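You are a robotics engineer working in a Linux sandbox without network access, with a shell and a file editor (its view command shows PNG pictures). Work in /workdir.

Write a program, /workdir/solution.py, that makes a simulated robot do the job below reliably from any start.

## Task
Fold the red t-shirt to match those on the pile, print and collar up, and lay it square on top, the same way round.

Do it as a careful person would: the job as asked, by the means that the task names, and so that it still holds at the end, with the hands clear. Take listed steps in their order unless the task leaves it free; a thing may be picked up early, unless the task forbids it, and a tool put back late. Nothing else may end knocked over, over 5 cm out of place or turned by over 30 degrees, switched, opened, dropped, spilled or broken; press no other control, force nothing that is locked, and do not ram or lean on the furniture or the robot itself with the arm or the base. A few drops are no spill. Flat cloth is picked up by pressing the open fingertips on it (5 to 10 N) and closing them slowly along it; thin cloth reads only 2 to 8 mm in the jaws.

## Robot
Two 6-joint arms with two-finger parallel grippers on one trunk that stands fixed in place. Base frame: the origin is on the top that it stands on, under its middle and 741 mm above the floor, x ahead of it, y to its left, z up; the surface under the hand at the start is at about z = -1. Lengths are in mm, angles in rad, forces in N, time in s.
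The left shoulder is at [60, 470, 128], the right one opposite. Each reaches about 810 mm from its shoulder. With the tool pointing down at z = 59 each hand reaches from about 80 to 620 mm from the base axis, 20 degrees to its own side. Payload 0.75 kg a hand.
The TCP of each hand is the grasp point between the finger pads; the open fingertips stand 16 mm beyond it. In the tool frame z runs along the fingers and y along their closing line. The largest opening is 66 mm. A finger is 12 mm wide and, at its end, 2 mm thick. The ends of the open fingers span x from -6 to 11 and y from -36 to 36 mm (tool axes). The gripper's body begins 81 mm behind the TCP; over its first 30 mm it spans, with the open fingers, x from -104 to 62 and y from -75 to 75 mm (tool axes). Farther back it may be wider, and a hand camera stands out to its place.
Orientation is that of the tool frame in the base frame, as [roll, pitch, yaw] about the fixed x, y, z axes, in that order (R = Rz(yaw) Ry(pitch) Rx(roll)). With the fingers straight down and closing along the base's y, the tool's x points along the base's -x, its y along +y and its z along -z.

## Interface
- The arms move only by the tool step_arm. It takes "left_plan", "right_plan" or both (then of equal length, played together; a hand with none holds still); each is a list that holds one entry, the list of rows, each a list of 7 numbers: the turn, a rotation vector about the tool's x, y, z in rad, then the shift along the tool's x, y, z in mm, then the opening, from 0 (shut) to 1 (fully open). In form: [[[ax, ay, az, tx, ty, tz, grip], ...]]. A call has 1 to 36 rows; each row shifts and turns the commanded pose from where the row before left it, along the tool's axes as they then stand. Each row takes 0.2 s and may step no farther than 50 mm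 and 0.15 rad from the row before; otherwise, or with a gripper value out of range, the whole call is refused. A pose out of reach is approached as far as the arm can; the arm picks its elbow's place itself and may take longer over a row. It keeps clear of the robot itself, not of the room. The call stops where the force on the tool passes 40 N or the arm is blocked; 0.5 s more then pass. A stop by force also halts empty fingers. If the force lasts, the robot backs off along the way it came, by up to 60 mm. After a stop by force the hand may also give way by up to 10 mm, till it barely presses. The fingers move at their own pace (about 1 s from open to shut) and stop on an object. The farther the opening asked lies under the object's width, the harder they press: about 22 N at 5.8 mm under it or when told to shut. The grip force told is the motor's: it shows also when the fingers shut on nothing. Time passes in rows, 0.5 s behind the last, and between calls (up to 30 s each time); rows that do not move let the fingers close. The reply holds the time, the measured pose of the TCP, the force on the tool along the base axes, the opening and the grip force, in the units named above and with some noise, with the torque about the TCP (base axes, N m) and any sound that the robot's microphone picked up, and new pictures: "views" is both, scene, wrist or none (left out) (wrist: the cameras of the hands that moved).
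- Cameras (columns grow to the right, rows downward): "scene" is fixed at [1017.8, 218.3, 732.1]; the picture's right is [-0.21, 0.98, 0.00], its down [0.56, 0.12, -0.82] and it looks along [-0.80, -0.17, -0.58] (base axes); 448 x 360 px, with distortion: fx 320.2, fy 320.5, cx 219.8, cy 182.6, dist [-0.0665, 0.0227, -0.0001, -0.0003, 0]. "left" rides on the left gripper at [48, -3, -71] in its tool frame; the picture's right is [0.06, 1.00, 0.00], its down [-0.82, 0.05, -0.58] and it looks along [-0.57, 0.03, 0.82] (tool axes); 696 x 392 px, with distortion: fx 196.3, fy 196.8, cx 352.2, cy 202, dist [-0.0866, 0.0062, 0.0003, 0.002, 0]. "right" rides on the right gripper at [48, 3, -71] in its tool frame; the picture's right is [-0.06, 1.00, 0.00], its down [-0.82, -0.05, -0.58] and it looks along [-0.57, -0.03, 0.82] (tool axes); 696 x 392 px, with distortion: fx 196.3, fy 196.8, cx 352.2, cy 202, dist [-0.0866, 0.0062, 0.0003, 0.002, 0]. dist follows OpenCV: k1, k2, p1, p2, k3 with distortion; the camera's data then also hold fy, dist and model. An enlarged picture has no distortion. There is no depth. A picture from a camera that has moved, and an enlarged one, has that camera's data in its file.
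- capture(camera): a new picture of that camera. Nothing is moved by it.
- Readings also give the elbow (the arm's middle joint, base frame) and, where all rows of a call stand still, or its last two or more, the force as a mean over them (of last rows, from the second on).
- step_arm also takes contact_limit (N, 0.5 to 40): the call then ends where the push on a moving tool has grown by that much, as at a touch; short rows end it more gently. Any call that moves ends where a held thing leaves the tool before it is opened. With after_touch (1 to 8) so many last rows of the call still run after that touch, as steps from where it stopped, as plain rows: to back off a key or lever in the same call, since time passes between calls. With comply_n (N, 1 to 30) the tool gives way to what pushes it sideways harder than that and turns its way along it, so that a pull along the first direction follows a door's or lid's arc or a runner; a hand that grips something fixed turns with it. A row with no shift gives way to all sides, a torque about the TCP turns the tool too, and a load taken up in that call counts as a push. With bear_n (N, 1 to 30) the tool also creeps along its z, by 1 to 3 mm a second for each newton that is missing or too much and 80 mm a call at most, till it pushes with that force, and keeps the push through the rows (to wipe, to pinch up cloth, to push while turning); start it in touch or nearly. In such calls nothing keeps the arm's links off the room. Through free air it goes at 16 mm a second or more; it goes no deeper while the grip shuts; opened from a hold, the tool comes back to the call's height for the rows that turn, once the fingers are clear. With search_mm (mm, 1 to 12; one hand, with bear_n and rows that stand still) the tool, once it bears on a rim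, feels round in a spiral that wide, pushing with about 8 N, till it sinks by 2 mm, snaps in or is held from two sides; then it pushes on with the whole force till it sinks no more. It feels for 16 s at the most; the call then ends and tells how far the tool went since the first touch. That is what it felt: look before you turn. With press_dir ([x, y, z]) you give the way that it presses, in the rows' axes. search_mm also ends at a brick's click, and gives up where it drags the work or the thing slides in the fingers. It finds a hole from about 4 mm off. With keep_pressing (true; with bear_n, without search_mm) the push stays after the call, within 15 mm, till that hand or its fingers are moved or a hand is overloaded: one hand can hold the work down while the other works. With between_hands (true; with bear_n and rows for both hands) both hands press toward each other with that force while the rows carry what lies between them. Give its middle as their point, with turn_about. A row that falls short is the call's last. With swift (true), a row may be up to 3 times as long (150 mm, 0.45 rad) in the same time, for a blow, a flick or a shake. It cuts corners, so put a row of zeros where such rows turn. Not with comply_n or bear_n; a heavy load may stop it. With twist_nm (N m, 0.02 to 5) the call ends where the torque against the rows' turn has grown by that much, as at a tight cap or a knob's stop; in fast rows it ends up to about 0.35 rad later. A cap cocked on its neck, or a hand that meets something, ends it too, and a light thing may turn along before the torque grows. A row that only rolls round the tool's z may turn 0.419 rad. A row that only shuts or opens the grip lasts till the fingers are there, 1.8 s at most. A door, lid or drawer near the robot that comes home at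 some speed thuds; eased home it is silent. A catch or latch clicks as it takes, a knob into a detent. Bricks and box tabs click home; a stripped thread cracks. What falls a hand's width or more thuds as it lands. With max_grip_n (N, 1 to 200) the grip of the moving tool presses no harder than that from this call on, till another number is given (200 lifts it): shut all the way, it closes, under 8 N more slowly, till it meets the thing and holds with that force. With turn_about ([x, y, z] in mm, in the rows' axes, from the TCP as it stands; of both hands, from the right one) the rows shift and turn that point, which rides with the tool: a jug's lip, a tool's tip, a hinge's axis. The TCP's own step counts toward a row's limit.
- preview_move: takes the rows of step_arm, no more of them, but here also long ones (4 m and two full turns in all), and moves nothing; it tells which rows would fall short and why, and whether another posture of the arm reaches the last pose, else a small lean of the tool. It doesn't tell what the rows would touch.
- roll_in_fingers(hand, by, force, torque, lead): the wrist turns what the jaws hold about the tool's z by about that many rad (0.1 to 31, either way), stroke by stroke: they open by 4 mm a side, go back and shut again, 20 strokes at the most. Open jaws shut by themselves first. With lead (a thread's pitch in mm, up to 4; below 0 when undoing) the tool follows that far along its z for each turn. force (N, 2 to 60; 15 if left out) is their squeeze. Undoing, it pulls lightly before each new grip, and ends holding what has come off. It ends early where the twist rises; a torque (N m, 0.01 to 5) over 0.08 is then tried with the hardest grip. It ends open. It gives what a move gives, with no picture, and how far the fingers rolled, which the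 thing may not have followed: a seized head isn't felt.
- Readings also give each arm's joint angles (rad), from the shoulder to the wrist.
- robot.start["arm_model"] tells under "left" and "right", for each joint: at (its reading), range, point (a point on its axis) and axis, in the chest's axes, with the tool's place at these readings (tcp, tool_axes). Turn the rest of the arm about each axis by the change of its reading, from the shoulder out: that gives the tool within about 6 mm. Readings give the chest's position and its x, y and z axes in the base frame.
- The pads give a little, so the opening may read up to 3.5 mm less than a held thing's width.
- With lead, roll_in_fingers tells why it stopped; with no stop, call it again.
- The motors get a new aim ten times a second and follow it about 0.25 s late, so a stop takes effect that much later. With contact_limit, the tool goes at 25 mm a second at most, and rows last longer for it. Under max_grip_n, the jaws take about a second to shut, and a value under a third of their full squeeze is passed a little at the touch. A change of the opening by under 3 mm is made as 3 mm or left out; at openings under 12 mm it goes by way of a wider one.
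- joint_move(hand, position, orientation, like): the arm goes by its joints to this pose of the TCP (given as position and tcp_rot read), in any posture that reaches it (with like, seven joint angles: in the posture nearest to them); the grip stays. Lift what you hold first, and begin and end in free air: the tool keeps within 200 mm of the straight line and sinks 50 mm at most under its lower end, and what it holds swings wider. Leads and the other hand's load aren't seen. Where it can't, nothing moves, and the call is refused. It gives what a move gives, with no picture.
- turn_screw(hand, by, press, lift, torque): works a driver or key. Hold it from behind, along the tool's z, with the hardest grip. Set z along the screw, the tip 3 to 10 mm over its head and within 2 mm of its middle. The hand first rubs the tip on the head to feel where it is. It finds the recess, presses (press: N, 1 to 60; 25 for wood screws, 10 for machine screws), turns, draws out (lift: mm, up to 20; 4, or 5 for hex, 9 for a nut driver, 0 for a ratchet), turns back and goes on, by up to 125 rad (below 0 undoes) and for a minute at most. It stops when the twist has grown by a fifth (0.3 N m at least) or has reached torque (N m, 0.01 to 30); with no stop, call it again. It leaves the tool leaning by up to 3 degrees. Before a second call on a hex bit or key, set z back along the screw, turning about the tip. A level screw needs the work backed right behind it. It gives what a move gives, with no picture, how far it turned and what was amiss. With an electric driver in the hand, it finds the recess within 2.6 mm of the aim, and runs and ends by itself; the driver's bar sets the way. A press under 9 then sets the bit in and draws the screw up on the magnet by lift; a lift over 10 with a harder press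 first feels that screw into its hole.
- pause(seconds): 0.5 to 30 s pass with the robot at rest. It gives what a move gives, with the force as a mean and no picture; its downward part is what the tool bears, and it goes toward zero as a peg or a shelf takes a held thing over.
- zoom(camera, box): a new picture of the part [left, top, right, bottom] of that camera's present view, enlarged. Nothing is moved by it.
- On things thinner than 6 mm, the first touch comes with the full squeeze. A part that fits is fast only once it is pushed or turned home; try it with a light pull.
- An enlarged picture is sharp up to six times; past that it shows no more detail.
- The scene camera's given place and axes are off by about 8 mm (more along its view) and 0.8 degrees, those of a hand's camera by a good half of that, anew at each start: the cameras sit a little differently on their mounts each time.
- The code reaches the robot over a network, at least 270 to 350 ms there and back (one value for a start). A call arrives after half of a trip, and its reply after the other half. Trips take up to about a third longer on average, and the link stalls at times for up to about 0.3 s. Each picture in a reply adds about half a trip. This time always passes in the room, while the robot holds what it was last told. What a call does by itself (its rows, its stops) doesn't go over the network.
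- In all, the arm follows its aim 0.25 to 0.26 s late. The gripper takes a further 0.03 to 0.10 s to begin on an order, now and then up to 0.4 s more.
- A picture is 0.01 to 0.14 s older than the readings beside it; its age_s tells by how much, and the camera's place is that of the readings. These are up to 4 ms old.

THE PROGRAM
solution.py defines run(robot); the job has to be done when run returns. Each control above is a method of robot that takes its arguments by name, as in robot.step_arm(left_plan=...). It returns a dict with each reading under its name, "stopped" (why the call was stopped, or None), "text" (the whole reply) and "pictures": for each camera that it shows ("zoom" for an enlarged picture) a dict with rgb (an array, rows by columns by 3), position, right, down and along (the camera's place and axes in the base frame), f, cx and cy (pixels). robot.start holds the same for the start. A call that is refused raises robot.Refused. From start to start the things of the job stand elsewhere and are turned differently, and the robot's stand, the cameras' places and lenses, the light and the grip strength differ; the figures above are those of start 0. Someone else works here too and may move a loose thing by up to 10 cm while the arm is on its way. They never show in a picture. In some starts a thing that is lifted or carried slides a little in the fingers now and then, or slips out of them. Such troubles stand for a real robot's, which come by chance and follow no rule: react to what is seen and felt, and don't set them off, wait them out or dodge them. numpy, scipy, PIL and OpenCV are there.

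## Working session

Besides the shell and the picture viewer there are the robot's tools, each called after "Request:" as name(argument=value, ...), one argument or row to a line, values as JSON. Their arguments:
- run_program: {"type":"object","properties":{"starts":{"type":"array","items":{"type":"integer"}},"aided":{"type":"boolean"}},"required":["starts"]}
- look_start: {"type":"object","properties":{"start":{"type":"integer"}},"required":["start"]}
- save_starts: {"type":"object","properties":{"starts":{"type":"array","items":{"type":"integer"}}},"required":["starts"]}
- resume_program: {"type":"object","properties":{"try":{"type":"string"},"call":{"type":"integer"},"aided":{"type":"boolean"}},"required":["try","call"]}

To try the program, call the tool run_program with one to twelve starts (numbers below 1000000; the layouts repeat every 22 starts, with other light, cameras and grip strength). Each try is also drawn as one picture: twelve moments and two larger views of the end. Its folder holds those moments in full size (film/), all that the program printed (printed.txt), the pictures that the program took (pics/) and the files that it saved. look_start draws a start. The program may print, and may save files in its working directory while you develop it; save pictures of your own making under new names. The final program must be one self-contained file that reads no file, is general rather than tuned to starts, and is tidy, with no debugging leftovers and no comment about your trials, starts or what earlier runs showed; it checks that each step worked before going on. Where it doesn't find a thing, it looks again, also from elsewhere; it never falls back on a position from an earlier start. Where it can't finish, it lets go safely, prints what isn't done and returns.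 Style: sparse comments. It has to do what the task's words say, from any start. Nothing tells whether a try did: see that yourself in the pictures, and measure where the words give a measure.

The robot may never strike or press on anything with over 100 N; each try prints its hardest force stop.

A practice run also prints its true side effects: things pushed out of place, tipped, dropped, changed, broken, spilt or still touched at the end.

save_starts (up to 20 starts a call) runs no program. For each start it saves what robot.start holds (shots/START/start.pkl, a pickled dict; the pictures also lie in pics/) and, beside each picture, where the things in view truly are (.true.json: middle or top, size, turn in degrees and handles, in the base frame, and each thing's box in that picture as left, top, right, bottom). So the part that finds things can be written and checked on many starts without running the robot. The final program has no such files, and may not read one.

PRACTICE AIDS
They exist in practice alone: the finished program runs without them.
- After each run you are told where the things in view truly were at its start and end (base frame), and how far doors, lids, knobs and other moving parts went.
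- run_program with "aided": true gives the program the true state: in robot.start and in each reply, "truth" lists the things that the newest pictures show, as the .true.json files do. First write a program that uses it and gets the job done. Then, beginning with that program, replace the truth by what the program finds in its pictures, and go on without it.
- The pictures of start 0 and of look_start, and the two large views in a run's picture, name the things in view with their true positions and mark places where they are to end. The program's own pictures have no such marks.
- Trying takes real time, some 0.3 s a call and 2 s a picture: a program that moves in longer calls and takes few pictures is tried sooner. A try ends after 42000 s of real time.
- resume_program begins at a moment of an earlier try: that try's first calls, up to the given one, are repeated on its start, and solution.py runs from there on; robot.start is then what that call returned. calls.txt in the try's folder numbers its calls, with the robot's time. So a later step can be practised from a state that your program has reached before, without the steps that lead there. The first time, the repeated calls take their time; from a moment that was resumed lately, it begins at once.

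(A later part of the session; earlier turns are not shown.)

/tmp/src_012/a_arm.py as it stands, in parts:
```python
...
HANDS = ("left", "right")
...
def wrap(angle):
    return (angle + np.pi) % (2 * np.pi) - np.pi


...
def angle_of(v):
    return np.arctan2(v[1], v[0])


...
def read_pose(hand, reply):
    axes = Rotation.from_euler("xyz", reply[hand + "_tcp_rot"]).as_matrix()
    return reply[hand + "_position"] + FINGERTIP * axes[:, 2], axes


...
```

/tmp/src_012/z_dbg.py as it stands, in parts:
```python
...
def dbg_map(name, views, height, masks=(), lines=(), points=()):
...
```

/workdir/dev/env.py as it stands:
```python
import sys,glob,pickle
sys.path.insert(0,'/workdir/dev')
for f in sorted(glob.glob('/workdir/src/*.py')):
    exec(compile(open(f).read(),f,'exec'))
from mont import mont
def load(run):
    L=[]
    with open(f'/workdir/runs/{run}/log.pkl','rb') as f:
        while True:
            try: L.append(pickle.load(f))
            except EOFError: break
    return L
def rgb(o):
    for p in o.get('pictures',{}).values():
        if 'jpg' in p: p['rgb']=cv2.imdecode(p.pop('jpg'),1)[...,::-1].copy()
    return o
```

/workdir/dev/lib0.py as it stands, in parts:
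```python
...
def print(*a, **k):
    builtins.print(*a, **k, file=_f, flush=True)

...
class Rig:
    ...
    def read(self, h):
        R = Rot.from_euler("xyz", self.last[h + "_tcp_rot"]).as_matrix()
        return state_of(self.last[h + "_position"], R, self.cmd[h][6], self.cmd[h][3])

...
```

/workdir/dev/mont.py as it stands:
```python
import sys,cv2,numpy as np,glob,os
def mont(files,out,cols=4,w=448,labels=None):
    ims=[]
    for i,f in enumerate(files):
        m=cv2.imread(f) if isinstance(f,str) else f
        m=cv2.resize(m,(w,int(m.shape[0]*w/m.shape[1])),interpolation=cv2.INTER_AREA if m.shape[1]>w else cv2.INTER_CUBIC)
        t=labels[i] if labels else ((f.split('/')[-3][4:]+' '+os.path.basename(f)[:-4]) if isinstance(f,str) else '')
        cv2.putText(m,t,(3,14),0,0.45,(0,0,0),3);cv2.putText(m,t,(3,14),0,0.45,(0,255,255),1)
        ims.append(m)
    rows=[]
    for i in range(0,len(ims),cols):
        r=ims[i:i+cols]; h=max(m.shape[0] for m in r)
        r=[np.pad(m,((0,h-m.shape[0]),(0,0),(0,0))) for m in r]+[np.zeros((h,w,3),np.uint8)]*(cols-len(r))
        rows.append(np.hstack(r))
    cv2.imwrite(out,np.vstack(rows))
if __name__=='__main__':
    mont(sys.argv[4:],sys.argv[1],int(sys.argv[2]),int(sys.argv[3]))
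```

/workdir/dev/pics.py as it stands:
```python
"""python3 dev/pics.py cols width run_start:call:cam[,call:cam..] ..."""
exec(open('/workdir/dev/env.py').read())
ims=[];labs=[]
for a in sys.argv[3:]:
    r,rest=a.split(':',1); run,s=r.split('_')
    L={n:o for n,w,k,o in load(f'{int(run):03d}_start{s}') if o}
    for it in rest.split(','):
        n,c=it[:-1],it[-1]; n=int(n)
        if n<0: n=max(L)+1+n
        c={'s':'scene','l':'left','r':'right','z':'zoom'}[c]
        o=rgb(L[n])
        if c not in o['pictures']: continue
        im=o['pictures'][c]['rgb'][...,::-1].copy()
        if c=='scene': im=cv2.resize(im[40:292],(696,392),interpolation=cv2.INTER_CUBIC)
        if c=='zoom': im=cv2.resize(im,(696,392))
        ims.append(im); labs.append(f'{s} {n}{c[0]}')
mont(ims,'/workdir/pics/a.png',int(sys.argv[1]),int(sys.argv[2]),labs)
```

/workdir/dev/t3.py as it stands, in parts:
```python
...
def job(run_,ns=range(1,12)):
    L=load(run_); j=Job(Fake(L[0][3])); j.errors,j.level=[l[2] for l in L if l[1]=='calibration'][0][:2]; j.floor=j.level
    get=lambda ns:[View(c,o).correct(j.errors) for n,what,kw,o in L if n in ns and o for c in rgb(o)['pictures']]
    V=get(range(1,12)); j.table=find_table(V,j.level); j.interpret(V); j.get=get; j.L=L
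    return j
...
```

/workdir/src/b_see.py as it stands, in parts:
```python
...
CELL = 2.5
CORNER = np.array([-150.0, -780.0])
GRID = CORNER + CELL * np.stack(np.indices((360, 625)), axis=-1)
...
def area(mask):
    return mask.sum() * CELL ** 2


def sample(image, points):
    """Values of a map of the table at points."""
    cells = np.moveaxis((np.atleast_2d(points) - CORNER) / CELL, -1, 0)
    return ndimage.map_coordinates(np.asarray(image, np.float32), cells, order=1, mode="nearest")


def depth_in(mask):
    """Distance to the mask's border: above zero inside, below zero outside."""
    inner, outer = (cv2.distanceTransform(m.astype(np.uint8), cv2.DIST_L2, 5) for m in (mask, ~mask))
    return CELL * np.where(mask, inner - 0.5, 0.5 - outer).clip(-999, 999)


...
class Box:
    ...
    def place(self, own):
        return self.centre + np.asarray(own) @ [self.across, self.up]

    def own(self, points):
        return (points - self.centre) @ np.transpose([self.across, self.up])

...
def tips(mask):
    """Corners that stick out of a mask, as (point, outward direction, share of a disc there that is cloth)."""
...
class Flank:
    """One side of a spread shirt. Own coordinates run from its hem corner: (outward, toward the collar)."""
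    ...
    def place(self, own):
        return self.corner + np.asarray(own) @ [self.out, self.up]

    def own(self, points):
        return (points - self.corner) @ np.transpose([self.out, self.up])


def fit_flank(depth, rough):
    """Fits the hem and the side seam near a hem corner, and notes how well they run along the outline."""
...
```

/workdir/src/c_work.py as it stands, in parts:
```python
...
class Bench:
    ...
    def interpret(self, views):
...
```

View /workdir/pics/a.png

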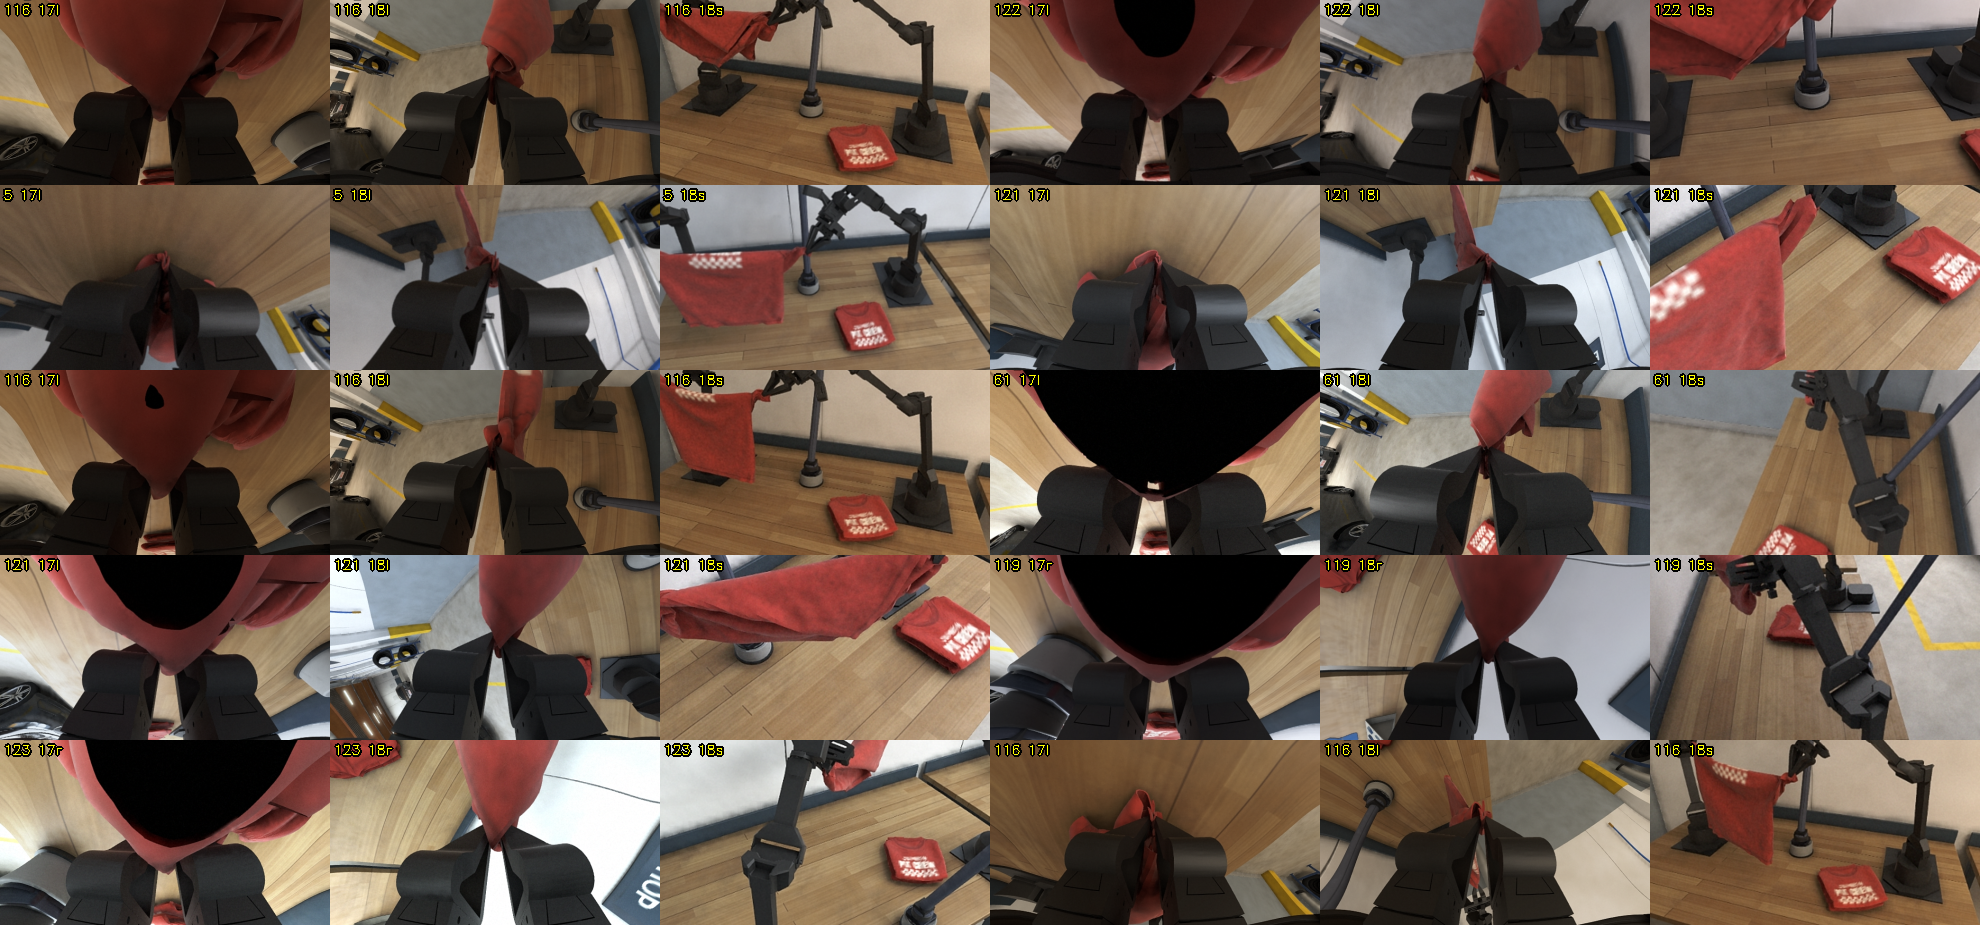

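```bash
cd /workdir && grep -E "^\[(19|2[0-3])\]" runs/013_start119/verbose.txt | cut -c1-330; grep -E "felt" runs/013_start*/verbose.txt | sed 's/np.float64//g' | cut -c10-80 | tr '\n' ' '; cat > /tmp/v.py <<'E'
__name__='x'
exec(open('/workdir/dev/t3.py').read())
dbg=lambda *a:None
for s,n in ((129,32),(116,41),(16,41),(16,50),(129,50),(116,50),(122,49),(61,32),(61,50),(128,49)):
    j=job(f'013_start{s}'); j.interpret(j.get((n-2,n-1,n))); mask=j.mask; depth=depth_in(mask); print('==',s,n,area(mask),area((j.ink>.4)&mask))
    for (point, outward, _), handed in itertools.product(tips(mask), (1, -1)):
        flank = fit_flank(depth, Flank(point, angle_of(outward) - handed * 0.75 * np.pi, handed))
        out, up = flank.own(GRID[mask]).T
        lower, middle, sleeve = (up > 20) & (up < 90), abs(out + 140) < 60, out > 22
        if flank.misfit < 16 and lower.any() and middle.any():
            w,l=-np.percentile(out[lower], 1), np.percentile(up[middle], 99.5)
            hem = abs(sample(depth, flank.place(np.linspace([-20, 0], [25 - w, 0], 20))))
            print('  ',flank.corner.round(),round(np.degrees(wrap(flank.angle))),handed,'misfit',round(flank.misfit),'w',round(w),'l',round(l),'hem',round(hem.max()),'sleeve',area(sleeve),np.median(up[sleeve]).round() if sleeve.any() else None)
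E
python3 /tmp/v.py
```

```text
[19] carry<handle t=86.6 real=954 rows=20 | l [496 180   7] e[-3 -7 -5] F[ 7 -7  2] w3.4 | r [ 675 -205    7] e[-7 23  3] F[0 4 2] w4.6
[20] let_go<handle t=88.5 real=1018 rows=6 stops so far: 1, the hardest at 42 N stopped in row 1 (right hand): the force on the tool passed its limit at 42 N (the readings are from after the | l [496 180 132] e[   0   -3 -131] F[-5  4 -1] w29.3 | r [ 659 -212  128] e[   5   16 -123] F[-4 -1 -2] w26.6
[21] tour<look t=91.2 real=1046 rows=9 stops so far: 1, the hardest at 42 N | l [420 280 280] e[-2 -1 -9] F[ 0  0 -3] w65.7 | r [ 420 -280  280] e[ -1  -2 -13] F[ 1  1 -1] w66.1
[22] tour<look t=93.5 real=1049 rows=5 stops so far: 1, the hardest at 42 N | l [210 280 290] e[ 0 -1 -1] F[ 2 -3  2] w65.7 | r [ 210 -280  290] e[-2 -1 -7] F[3 3 2] w66.1
[23] tour<look t=98.1 real=1054 rows=16 stops so far: 1, the hardest at 42 N | l [300 200 410] e[-6  4 -3] F[-3  3 -4] w65.7 | r [ 300 -200  410] e[-10  -7  -7] F[-2 -2 -5] w66.1
start116/verbose.txt:felt {'left': (-0.7), 'right': (-1.7)} start119/verbose.txt:felt {'left': (-1.0), 'right': (-2.9)} start121/verbose.txt:felt {'left': (0.4), 'right': (1.7)} start122/verbose.txt:felt {'left': (1.8), 'right': (-0.7)} start123/verbose.txt:felt {'left': (-6.1), 'right': (-7.0)} start128/verbose.txt:felt {'left': (-1.2), 'right': (1.7)} start129/verbose.txt:felt {'left': (-0.4), 'right': (0.9)} start14/verbose.txt:felt {'left': (0.3), 'right': (-0.8)} start16/verbose.txt:felt {'left': (0.8), 'right': (-2.0)} start5/verbose.txt:felt {'left': (0.2), 'right': (-1.7)} start61/verbose.txt:felt {'left': (-4.7), 'right': (-5.3)} == 129 32 112450.0 10150.0
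   [311.  86.] -61 1 misfit 15 w 266 l 387 hem 13 sleeve 7400.0 228.0
   [ 332. -370.] 141 1 misfit 3 w 328 l 375 hem 15 sleeve 412.5 280.0
   [ 327. -370.] 48 -1 misfit 7 w 353 l 329 hem 33 sleeve 0.0 None
   [  85. -221.] -10 -1 misfit 7 w 259 l 393 hem 22 sleeve 7718.75 241.0
   [532. -94.] -122 1 misfit 11 w 335 l 327 hem 34 sleeve 0.0 None
   [535. -99.] 145 -1 misfit 9 w 333 l 376 hem 17 sleeve 450.0 274.0
== 116 41 123950.0 9568.75
   [ 386. -295.] 152 1 misfit 14 w 318 l 385 hem 3 sleeve 543.75 289.0
   [ 377. -298.] 56 -1 misfit 9 w 378 l 322 hem 33 sleeve 0.0 None
   [  72. -165.] 78 1 misfit 12 w 365 l 354 hem 45 sleeve 0.0 None
   [  81. -175.] -6 -1 misfit 9 w 311 l 415 hem 39 sleeve 6343.75 285.0
   [535.  -9.] -118 1 misfit 10 w 382 l 316 hem 27 sleeve 0.0 None
   [536. -12.] 151 -1 misfit 4 w 328 l 386 hem 7 sleeve 168.75 309.0
   [  64. -147.] 73 1 misfit 13 w 367 l 350 hem 38 sleeve 0.0 None
   [  81. -175.] -6 -1 misfit 9 w 311 l 415 hem 39 sleeve 6306.25 285.0
   [217. 188.] -32 1 misfit 12 w 351 l 385 hem 41 sleeve 0.0 None
== 16 41 141712.5 10268.75
   [ 440. -339.] 152 1 misfit 2 w 330 l 438 hem 24 sleeve 18.75 345.0
   [ 439. -341.] 60 -1 misfit 3 w 426 l 339 hem 31 sleeve 0.0 None
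   [581. -15.] -113 1 misfit 8 w 403 l 339 hem 26 sleeve 0.0 None
   [588. -35.] 155 -1 misfit 10 w 333 l 435 hem 18 sleeve 493.75 275.0
   [  71. -170.] 72 1 misfit 10 w 417 l 349 hem 42 sleeve 0.0 None
   [  82. -187.] -11 -1 misfit 6 w 311 l 442 hem 40 sleeve 6350.0 338.0
   [581. -12.] -112 1 misfit 9 w 402 l 341 hem 26 sleeve 0.0 None
== 16 50 102212.5 3606.25
   [ 392. -370.] 153 1 misfit 16 w 476 l 283 hem 24 sleeve 87.5 8.0
   [ 174. -144.] 40 1 misfit 2 w 304 l 440 hem 2 sleeve 1831.25 357.0
   [ 174. -147.] -48 -1 misfit 5 w 432 l 275 hem 30 sleeve 0.0 None
   [596.  74.] 155 -1 misfit 6 w 485 l 204 hem 11 sleeve 0.0 None
   [457. 159.] -37 1 misfit 12 w 434 l 202 hem 33 sleeve 0.0 None
== 129 50 89987.5 2962.5
   [ 374. -376.] 162 1 misfit 11 w 448 l 240 hem 33 sleeve 300.0 -19.0
   [549.  21.] 149 -1 misfit 7 w 437 l 189 hem 47 sleeve 0.0 None
   [ 153. -230.] 52 1 misfit 2 w 283 l 433 hem 3 sleeve 212.5 182.0
   [ 154. -235.] -35 -1 misfit 7 w 418 l 231 hem 20 sleeve 0.0 None
   [351.  83.] -102 -1 misfit 14 w 190 l 473 hem 14 sleeve 16562.5 288.0
== 116 50 92243.75 7662.5
   [ 123. -132.] 54 1 misfit 15 w 312 l 387 hem 37 sleeve 0.0 None
   [ 121. -119.] -43 -1 misfit 5 w 351 l 271 hem 52 sleeve 43.75 385.0
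   [ 120. -119.] -43 -1 misfit 5 w 352 l 272 hem 52 sleeve 31.25 387.0
   [540.  52.] 149 -1 misfit 8 w 403 l 231 hem 39 sleeve 0.0 None
== 122 49 59581.25 812.5
   [258.  15.] 27 1 misfit 2 w 268 l 306 hem 19 sleeve 0.0 None
   [259.  19.] -65 -1 misfit 4 w 314 l 225 hem 40 sleeve 1343.75 326.0
== 61 32 79943.75 8725.0
   [574.  58.] 154 -1 misfit 14 w 406 l 237 hem 15 sleeve 456.25 142.0
   [239. -12.] 24 1 misfit 8 w 341 l 308 hem 13 sleeve 4412.5 225.0
   [238. -34.] -47 -1 misfit 5 w 291 l 252 hem 7 sleeve 9218.75 258.0
   [445. 167.] -44 1 misfit 6 w 290 l 229 hem 8 sleeve 0.0 None
   [441. 167.] -132 -1 misfit 16 w 189 l 356 hem 13 sleeve 0.0 None
   [238. -35.] -47 -1 misfit 4 w 291 l 251 hem 7 sleeve 9300.0 257.0
== 61 50 116481.25 0.0
   [ 414. -283.] 66 -1 misfit 4 w 349 l 339 hem 27 sleeve 0.0 None
   [520.  42.] -115 1 misfit 4 w 296 l 340 hem 12 sleeve 4381.25 327.0
   [514.  54.] 165 -1 misfit 8 w 406 l 332 hem 5 sleeve 1656.25 184.0
   [  93. -130.] 64 1 misfit 1 w 352 l 339 hem 32 sleeve 0.0 None
   [  93. -127.] -28 -1 misfit 2 w 336 l 343 hem 4 sleeve 1725.0 345.0
   [254. 172.] -29 1 misfit 3 w 337 l 330 hem 6 sleeve 1537.5 280.0
   [252. 171.] -117 -1 misfit 2 w 296 l 339 hem 9 sleeve 0.0 None
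== 128 49 117425.0 12.5
   [ 429. -345.] 58 -1 misfit 6 w 336 l 353 hem 26 sleeve 0.0 None
   [ 141. -163.] 58 1 misfit 2 w 338 l 347 hem 26 sleeve 0.0 None
   [ 142. -164.] -30 -1 misfit 3 w 342 l 327 hem 3 sleeve 2756.25 326.0
   [593. -27.] -120 1 misfit 5 w 318 l 350 hem 14 sleeve 18.75 416.0
   [590. -27.] 151 -1 misfit 10 w 379 l 321 hem 20 sleeve 0.0 None
   [319. 135.] -32 1 misfit 2 w 341 l 317 hem 6 sleeve 6.25 269.0
   [321. 135.] -123 -1 misfit 2 w 318 l 346 hem 20 sleeve 0.0 None
```

```bash
cd /workdir && cat > /tmp/v.py <<'E'
__name__='x'
exec(open('/workdir/dev/t3.py').read())
dbg=lambda *a:None
ims=[];labs=[];K={}
for s,n in ((129,32),(116,32),(116,41),(16,32),(16,41),(5,33),(5,42),(121,41),(14,40),(5,52),(121,51),(14,50)):
    j=job(f'013_start{s}'); j.interpret(j.get((n-2,n-1,n))); mask=j.mask
    T=[x for nn,w,k,o in j.L if nn==n and o for x in o['truth'] if x['name']=='red t-shirt'][0]
    K[s,n]=mask,j.ink,T
    im=dbg_map('',j.views,j.level+6,[mask],[],[])
    px = lambda p: tuple(map(int,np.round(((np.asarray(p)[..., :2] - CORNER) / CELL * 2 + .5)[..., ::-1])))
    for p in T['own_corners']: cv2.circle(im,px(p),5,(255,255,0),2)
    cv2.circle(im,px(T['neck']),5,(255,0,255),2)
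    c=px(GRID[mask].mean(0)); ims.append(im[130:600,c[0]-250:c[0]+250]); labs.append(f'{s} {n}')
mont(ims,'/workdir/pics/a.png',6,330,labs); pickle.dump(K,open('/workdir/dev/spread13.pkl','wb'))
E
python3 /tmp/v.py
```

```text
(no output)
```

View /workdir/pics/a.png

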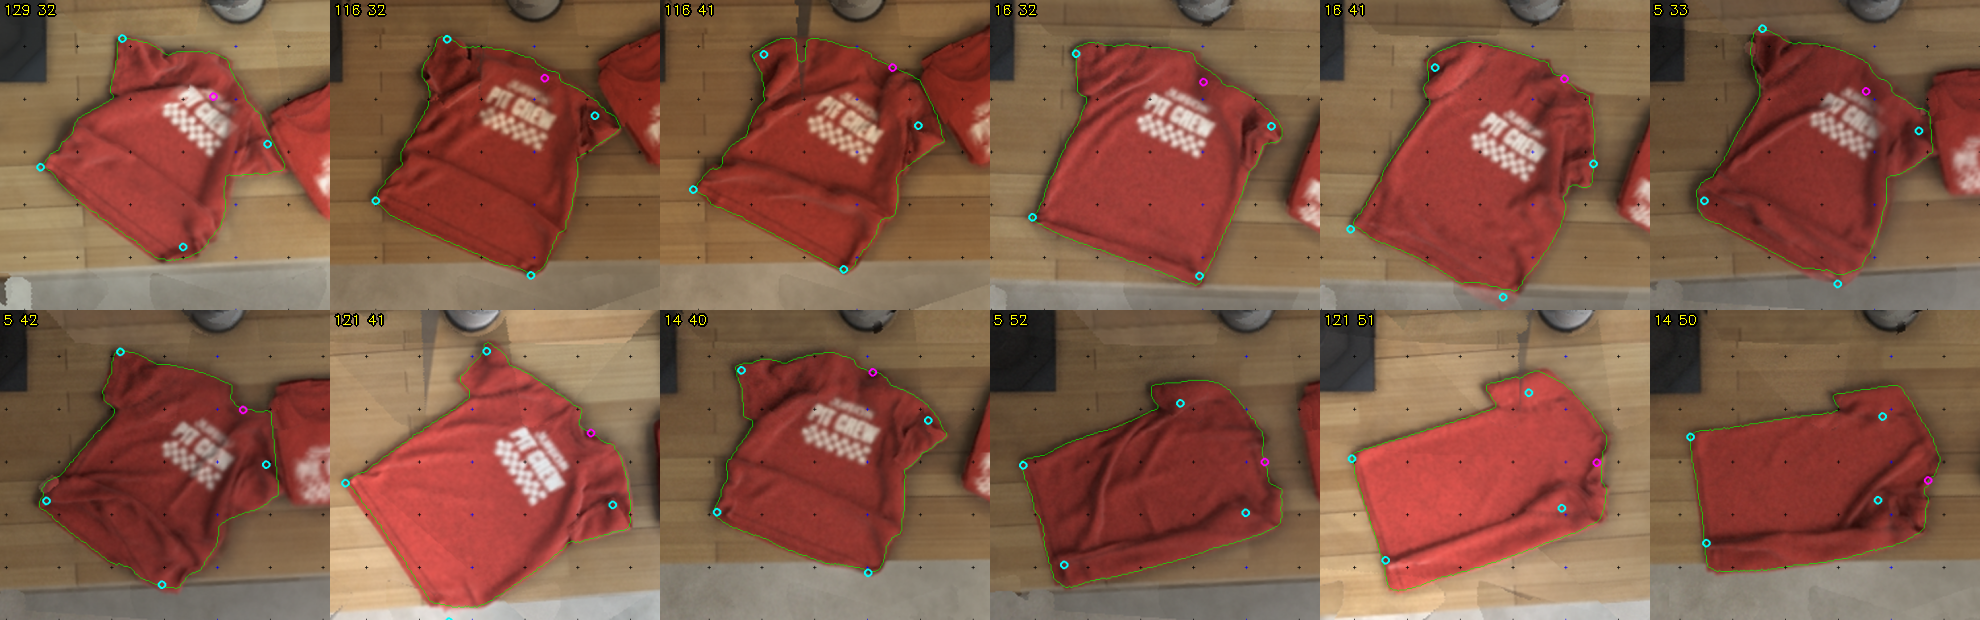

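```bash
cd /workdir && cat > /tmp/v.py <<'E'
exec(open('/workdir/dev/env.py').read())
for r,ns in (('013_start5',(11,17,19,24,28,29,46)),('013_start121',(11,27,32,36,45)),('013_start14',(22,26,31,35,44)),('013_start16',(11,17,18,23,27)),('009_start121',(11,18,23,27)),('009_start113',(11,18,23,27))):
    L={n:o for n,w,k,o in load(r) if o}
    for n in ns:
        o=L[n]
        for x in o.get('truth',[]):
            if x['name']=='red t-shirt': print(r[1:3],r[9:],n,[read_pose(h,o)[0].round().astype(int).tolist() for h in HANDS],'cuffs',np.array(x['own_corners'][2:],int).tolist())
E
python3 /tmp/v.py; python3 dev/pics.py 4 490 13_121:52l,49l,35s,45s 13_14:51l,29l,35s,44s 13_16:21l,27s,30l,31l 13_5:22l,46s,53l,28s
```

```text
13 5 11 [[297, 200, 407], [298, -200, 408]] cuffs [[251, -136, -2], [367, -274, -2]]
13 5 17 [[238, -136, 1], [371, -273, 14]] cuffs [[242, -138, 2], [356, -270, 14]]
13 5 19 [[370, 42, 430], [192, -335, 449]] cuffs [[369, 40, 430], [193, -322, 445]]
13 5 24 [[301, 201, 408], [299, -203, 408]] cuffs [[541, -46, -33], [363, -406, 4]]
13 5 28 [[249, 84, 469], [104, -156, 476]] cuffs [[243, 118, 94], [69, -160, 109]]
13 5 29 [[523, -73, 5], [383, -321, 13]] cuffs [[260, 83, 24], [66, -213, 8]]
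13 5 46 [[261, -47, 450], [361, -374, 447]] cuffs [[310, -91, 15], [220, -35, 406]]
13 121 11 [[297, 202, 410], [297, -202, 409]] cuffs [[320, 25, -6], [407, -133, -6]]
13 121 27 [[384, 158, 438], [205, -216, 444]] cuffs [[384, 164, 443], [205, -210, 461]]
13 121 32 [[295, 200, 408], [299, -199, 405]] cuffs [[584, 80, -7], [381, -304, 5]]
13 121 36 [[326, 307, 475], [99, 156, 461]] cuffs [[340, 367, 102], [46, 202, 96]]
13 121 45 [[238, -40, 452], [367, -356, 442]] cuffs [[266, -43, 21], [178, -75, 443]]
13 14 22 [[272, 377, 198], [296, -205, 403]] cuffs [[205, -87, -8], [314, -230, -8]]
13 14 26 [[282, 127, 433], [198, -275, 444]] cuffs [[288, 135, 427], [200, -260, 447]]
13 14 31 [[300, 190, 409], [295, -205, 403]] cuffs [[476, 118, -6], [403, -303, 4]]
13 14 35 [[201, 94, 470], [100, -162, 471]] cuffs [[198, 147, 93], [46, -185, 124]]
13 14 44 [[250, -31, 451], [322, -357, 442]] cuffs [[345, -20, 29], [213, -51, 397]]
13 16 11 [[297, 198, 407], [298, -201, 409]] cuffs [[414, -84, -3], [458, -259, -3]]
13 16 17 [[403, -76, 2], [467, -259, 11]] cuffs [[402, -80, 1], [453, -254, 5]]
13 16 18 [[388, 120, 429], [206, -269, 452]] cuffs [[388, 116, 431], [208, -255, 450]]
13 16 23 [[298, 206, 407], [302, -203, 413]] cuffs [[562, 49, 3], [399, -342, 8]]
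13 16 27 [[230, 110, 471], [106, -145, 480]] cuffs [[194, 149, 97], [40, -186, 135]]
09 121 11 [[297, 204, 409], [297, -203, 409]] cuffs [[320, 25, -6], [407, -133, -6]]
09 121 18 [[300, -15, 452], [304, -424, 463]] cuffs [[301, -14, 451], [302, -420, 467]]
09 121 23 [[293, 200, 411], [298, -199, 405]] cuffs [[515, -7, 1], [491, -426, 1]]
09 121 27 [[278, 76, 436], [286, -249, 474]] cuffs [[265, -192, 464], [263, -255, 39]]
09 113 11 [[296, 200, 406], [298, -201, 408]] cuffs [[323, -172, -5], [383, -342, -5]]
09 113 18 [[304, -21, 452], [298, -420, 467]] cuffs [[307, -12, 447], [299, -412, 468]]
09 113 23 [[303, 200, 408], [291, -196, 409]] cuffs [[509, -4, 2], [492, -415, 3]]
09 113 27 [[285, 72, 435], [278, -246, 478]] cuffs [[264, -212, 454], [261, -262, 56]]
```

View /workdir/pics/a.png

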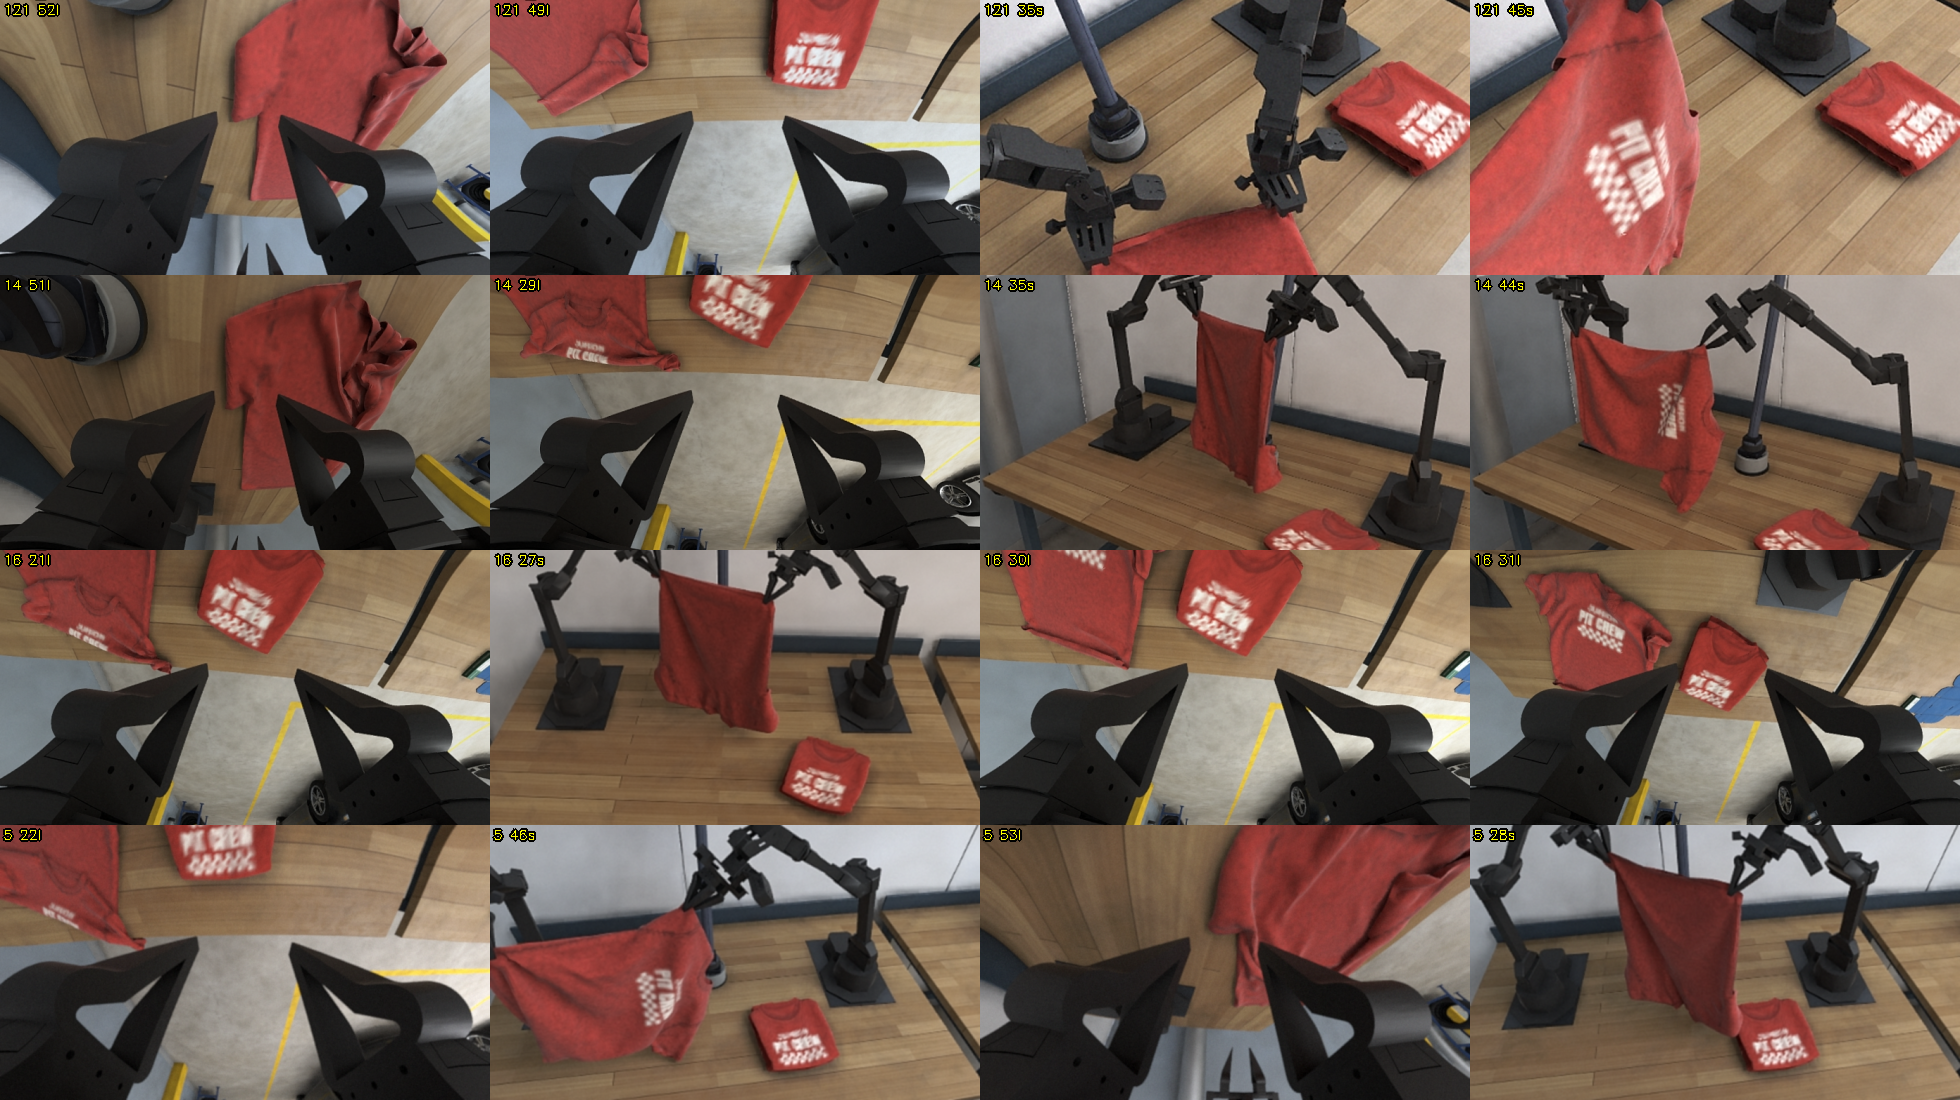

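```bash
cd /workdir && grep -l "has been moved" runs/*/verbose.txt; grep -h "holds no cloth" runs/*/verbose.txt | wc -l; grep -hoE "(slid|slip|left the|thud)[^|]{0,60}" runs/*/verbose.txt | sort | uniq -c | head; cat > /tmp/v.py <<'E'
exec(open('/workdir/dev/env.py').read())
for d in sorted(glob.glob('runs/009*')+glob.glob('runs/012*')+glob.glob('runs/013*')):
    last=None;ev=[]
    for n,w,k,o in load(d[5:]):
        P=[x for x in o.get('truth',[]) if 'size' in x and x['centre'][2]>14 and x['size'][0]==215]
        if P:
            c=np.array(P[0]['centre'][:2])
            if last is not None and np.linalg.norm(c-last)>4: ev.append((n,(c-last).astype(int).tolist()))
            last=c
    if ev: print(d,ev)
E
python3 /tmp/v.py; grep -h "^unmoved" runs/013*/verbose.txt | awk '$3>0' | sort | uniq -c | head; cat dev/fake.py | head -40; grep -h "^look" runs/013_start{121,14}/verbose.txt | cut -c1-90
```

```text
0
      1 left the tool; the commanded pose is now the measured one
      1 left the tool; the commanded pose is now the measured one 
runs/012_start14 [(25, [47, 81])]
runs/013_start121 [(71, [1, -171]), (79, [-2, -25]), (92, [-2, -4])]
runs/013_start129 [(35, [-1, 6])]
runs/013_start14 [(16, [55, 106]), (70, [-5, -36])]
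      1 unmoved pile 18.75
      1 unmoved pile 50.0
      1 unmoved pile 543.75
      1 unmoved pile 56.25
      1 unmoved shirt 12.5
      2 unmoved shirt 25.0
      1 unmoved shirt 43.75
      1 unmoved shirt 6.25
"""A stand-in robot: follows rows exactly, checks their limits, replays pictures of nothing."""
class Fake:
    class Refused(Exception): pass
    def __init__(self, start):
        self.start = start; self.t = 0; self.o = dict(start)
        self.pose = {h: (np.array(start[h + "_position"], float), Rotation.from_euler("xyz", start[h + "_tcp_rot"]).as_matrix()) for h in HANDS}
    def step_arm(self, **kw):
        o = dict(self.o, stopped=None, text="", pictures={})
        k = 3 if kw.get("swift") else 1
        for h in HANDS:
            if h + "_plan" not in kw: continue
            p, R = self.pose[h]
            for r in kw[h + "_plan"][0]:
                assert np.linalg.norm(r[:3]) <= .15 * k and np.linalg.norm(r[3:6]) <= 50 * k, r
                p = p + R @ r[3:6]; R = R @ Rotation.from_rotvec(r[:3]).as_matrix()
                q = inverse(h, state_of(h, p + 16 * R[:, 2], R, 0))
                if q is None: print("OUT OF REACH", h, p.round())
                else: m = -SIDE[h]; o[h + "_joint angles"] = list(np.insert(q * [m, 1, 1, m, 1, m], 2, 0))
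            self.pose[h] = p, R; n = len(kw[h + "_plan"][0])
            o[h + "_position"] = list(p); o[h + "_tcp_rot"] = list(Rotation.from_matrix(R).as_euler("xyz")); o[h + "_gripper_width"] = max(3, r[6] * 66)
        self.t += n * .2 + .85; o["t"] = round(self.t, 1); self.o = o
        return o
look 11 area 27818.75 pile [321. 454.] 180.0 207 225 36 [ -1. -60.]
look 23 area 56975.0 pile [322. 452.] -179.0 216 227 36 [  0. -59.]
look 32 area 104212.5 pile [321. 451.] -179.0 213 226 36 [  2. -60.]
look 41 area 151612.5 pile [321. 453.] -180.0 213 225 36 [  1. -59.]
look 51 area 130312.5 pile [321. 451.] -180.0 215 225 36 [  2. -60.]
look 59 area 91162.5 pile [321. 451.] -179.0 214 225 36 [  1. -60.]
look 69 area 43818.75 pile [321. 452.] -179.0 215 226 36 [  0. -60.]
look 77 area 43525.0 pile [323. 282.] 178.0 206 225 36 [ -2. -60.]
look 85 area 43456.25 pile [321. 257.] 181.0 207 225 36 [ -2. -60.]
look 98 area 0.0 pile [321. 257.] 181.0 207 225 36 [ -2. -60.]
look 11 area 29181.25 pile [225. 198.] 149.0 205 225 36 [ -2. -58.]
look 22 area 29618.75 pile [279. 306.] 157.0 206 227 36 [ -2. -59.]
look 31 area 105125.0 pile [279. 306.] 158.0 207 227 36 [ -2. -58.]
look 40 area 123850.0 pile [279. 306.] 158.0 206 227 36 [ -2. -58.]
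look 50 area 124762.5 pile [279. 306.] 158.0 206 227 36 [ -2. -58.]
look 58 area 82768.75 pile [279. 306.] 158.0 206 227 36 [ -2. -58.]
look 68 area 40787.5 pile [280. 306.] 158.0 207 227 36 [ -2. -58.]
look 76 area 40562.5 pile [275. 270.] 159.0 205 227 36 [ -2. -58.]
look 88 area 16093.75 pile [275. 270.] 159.0 205 227 36 [ -2. -58.]
```

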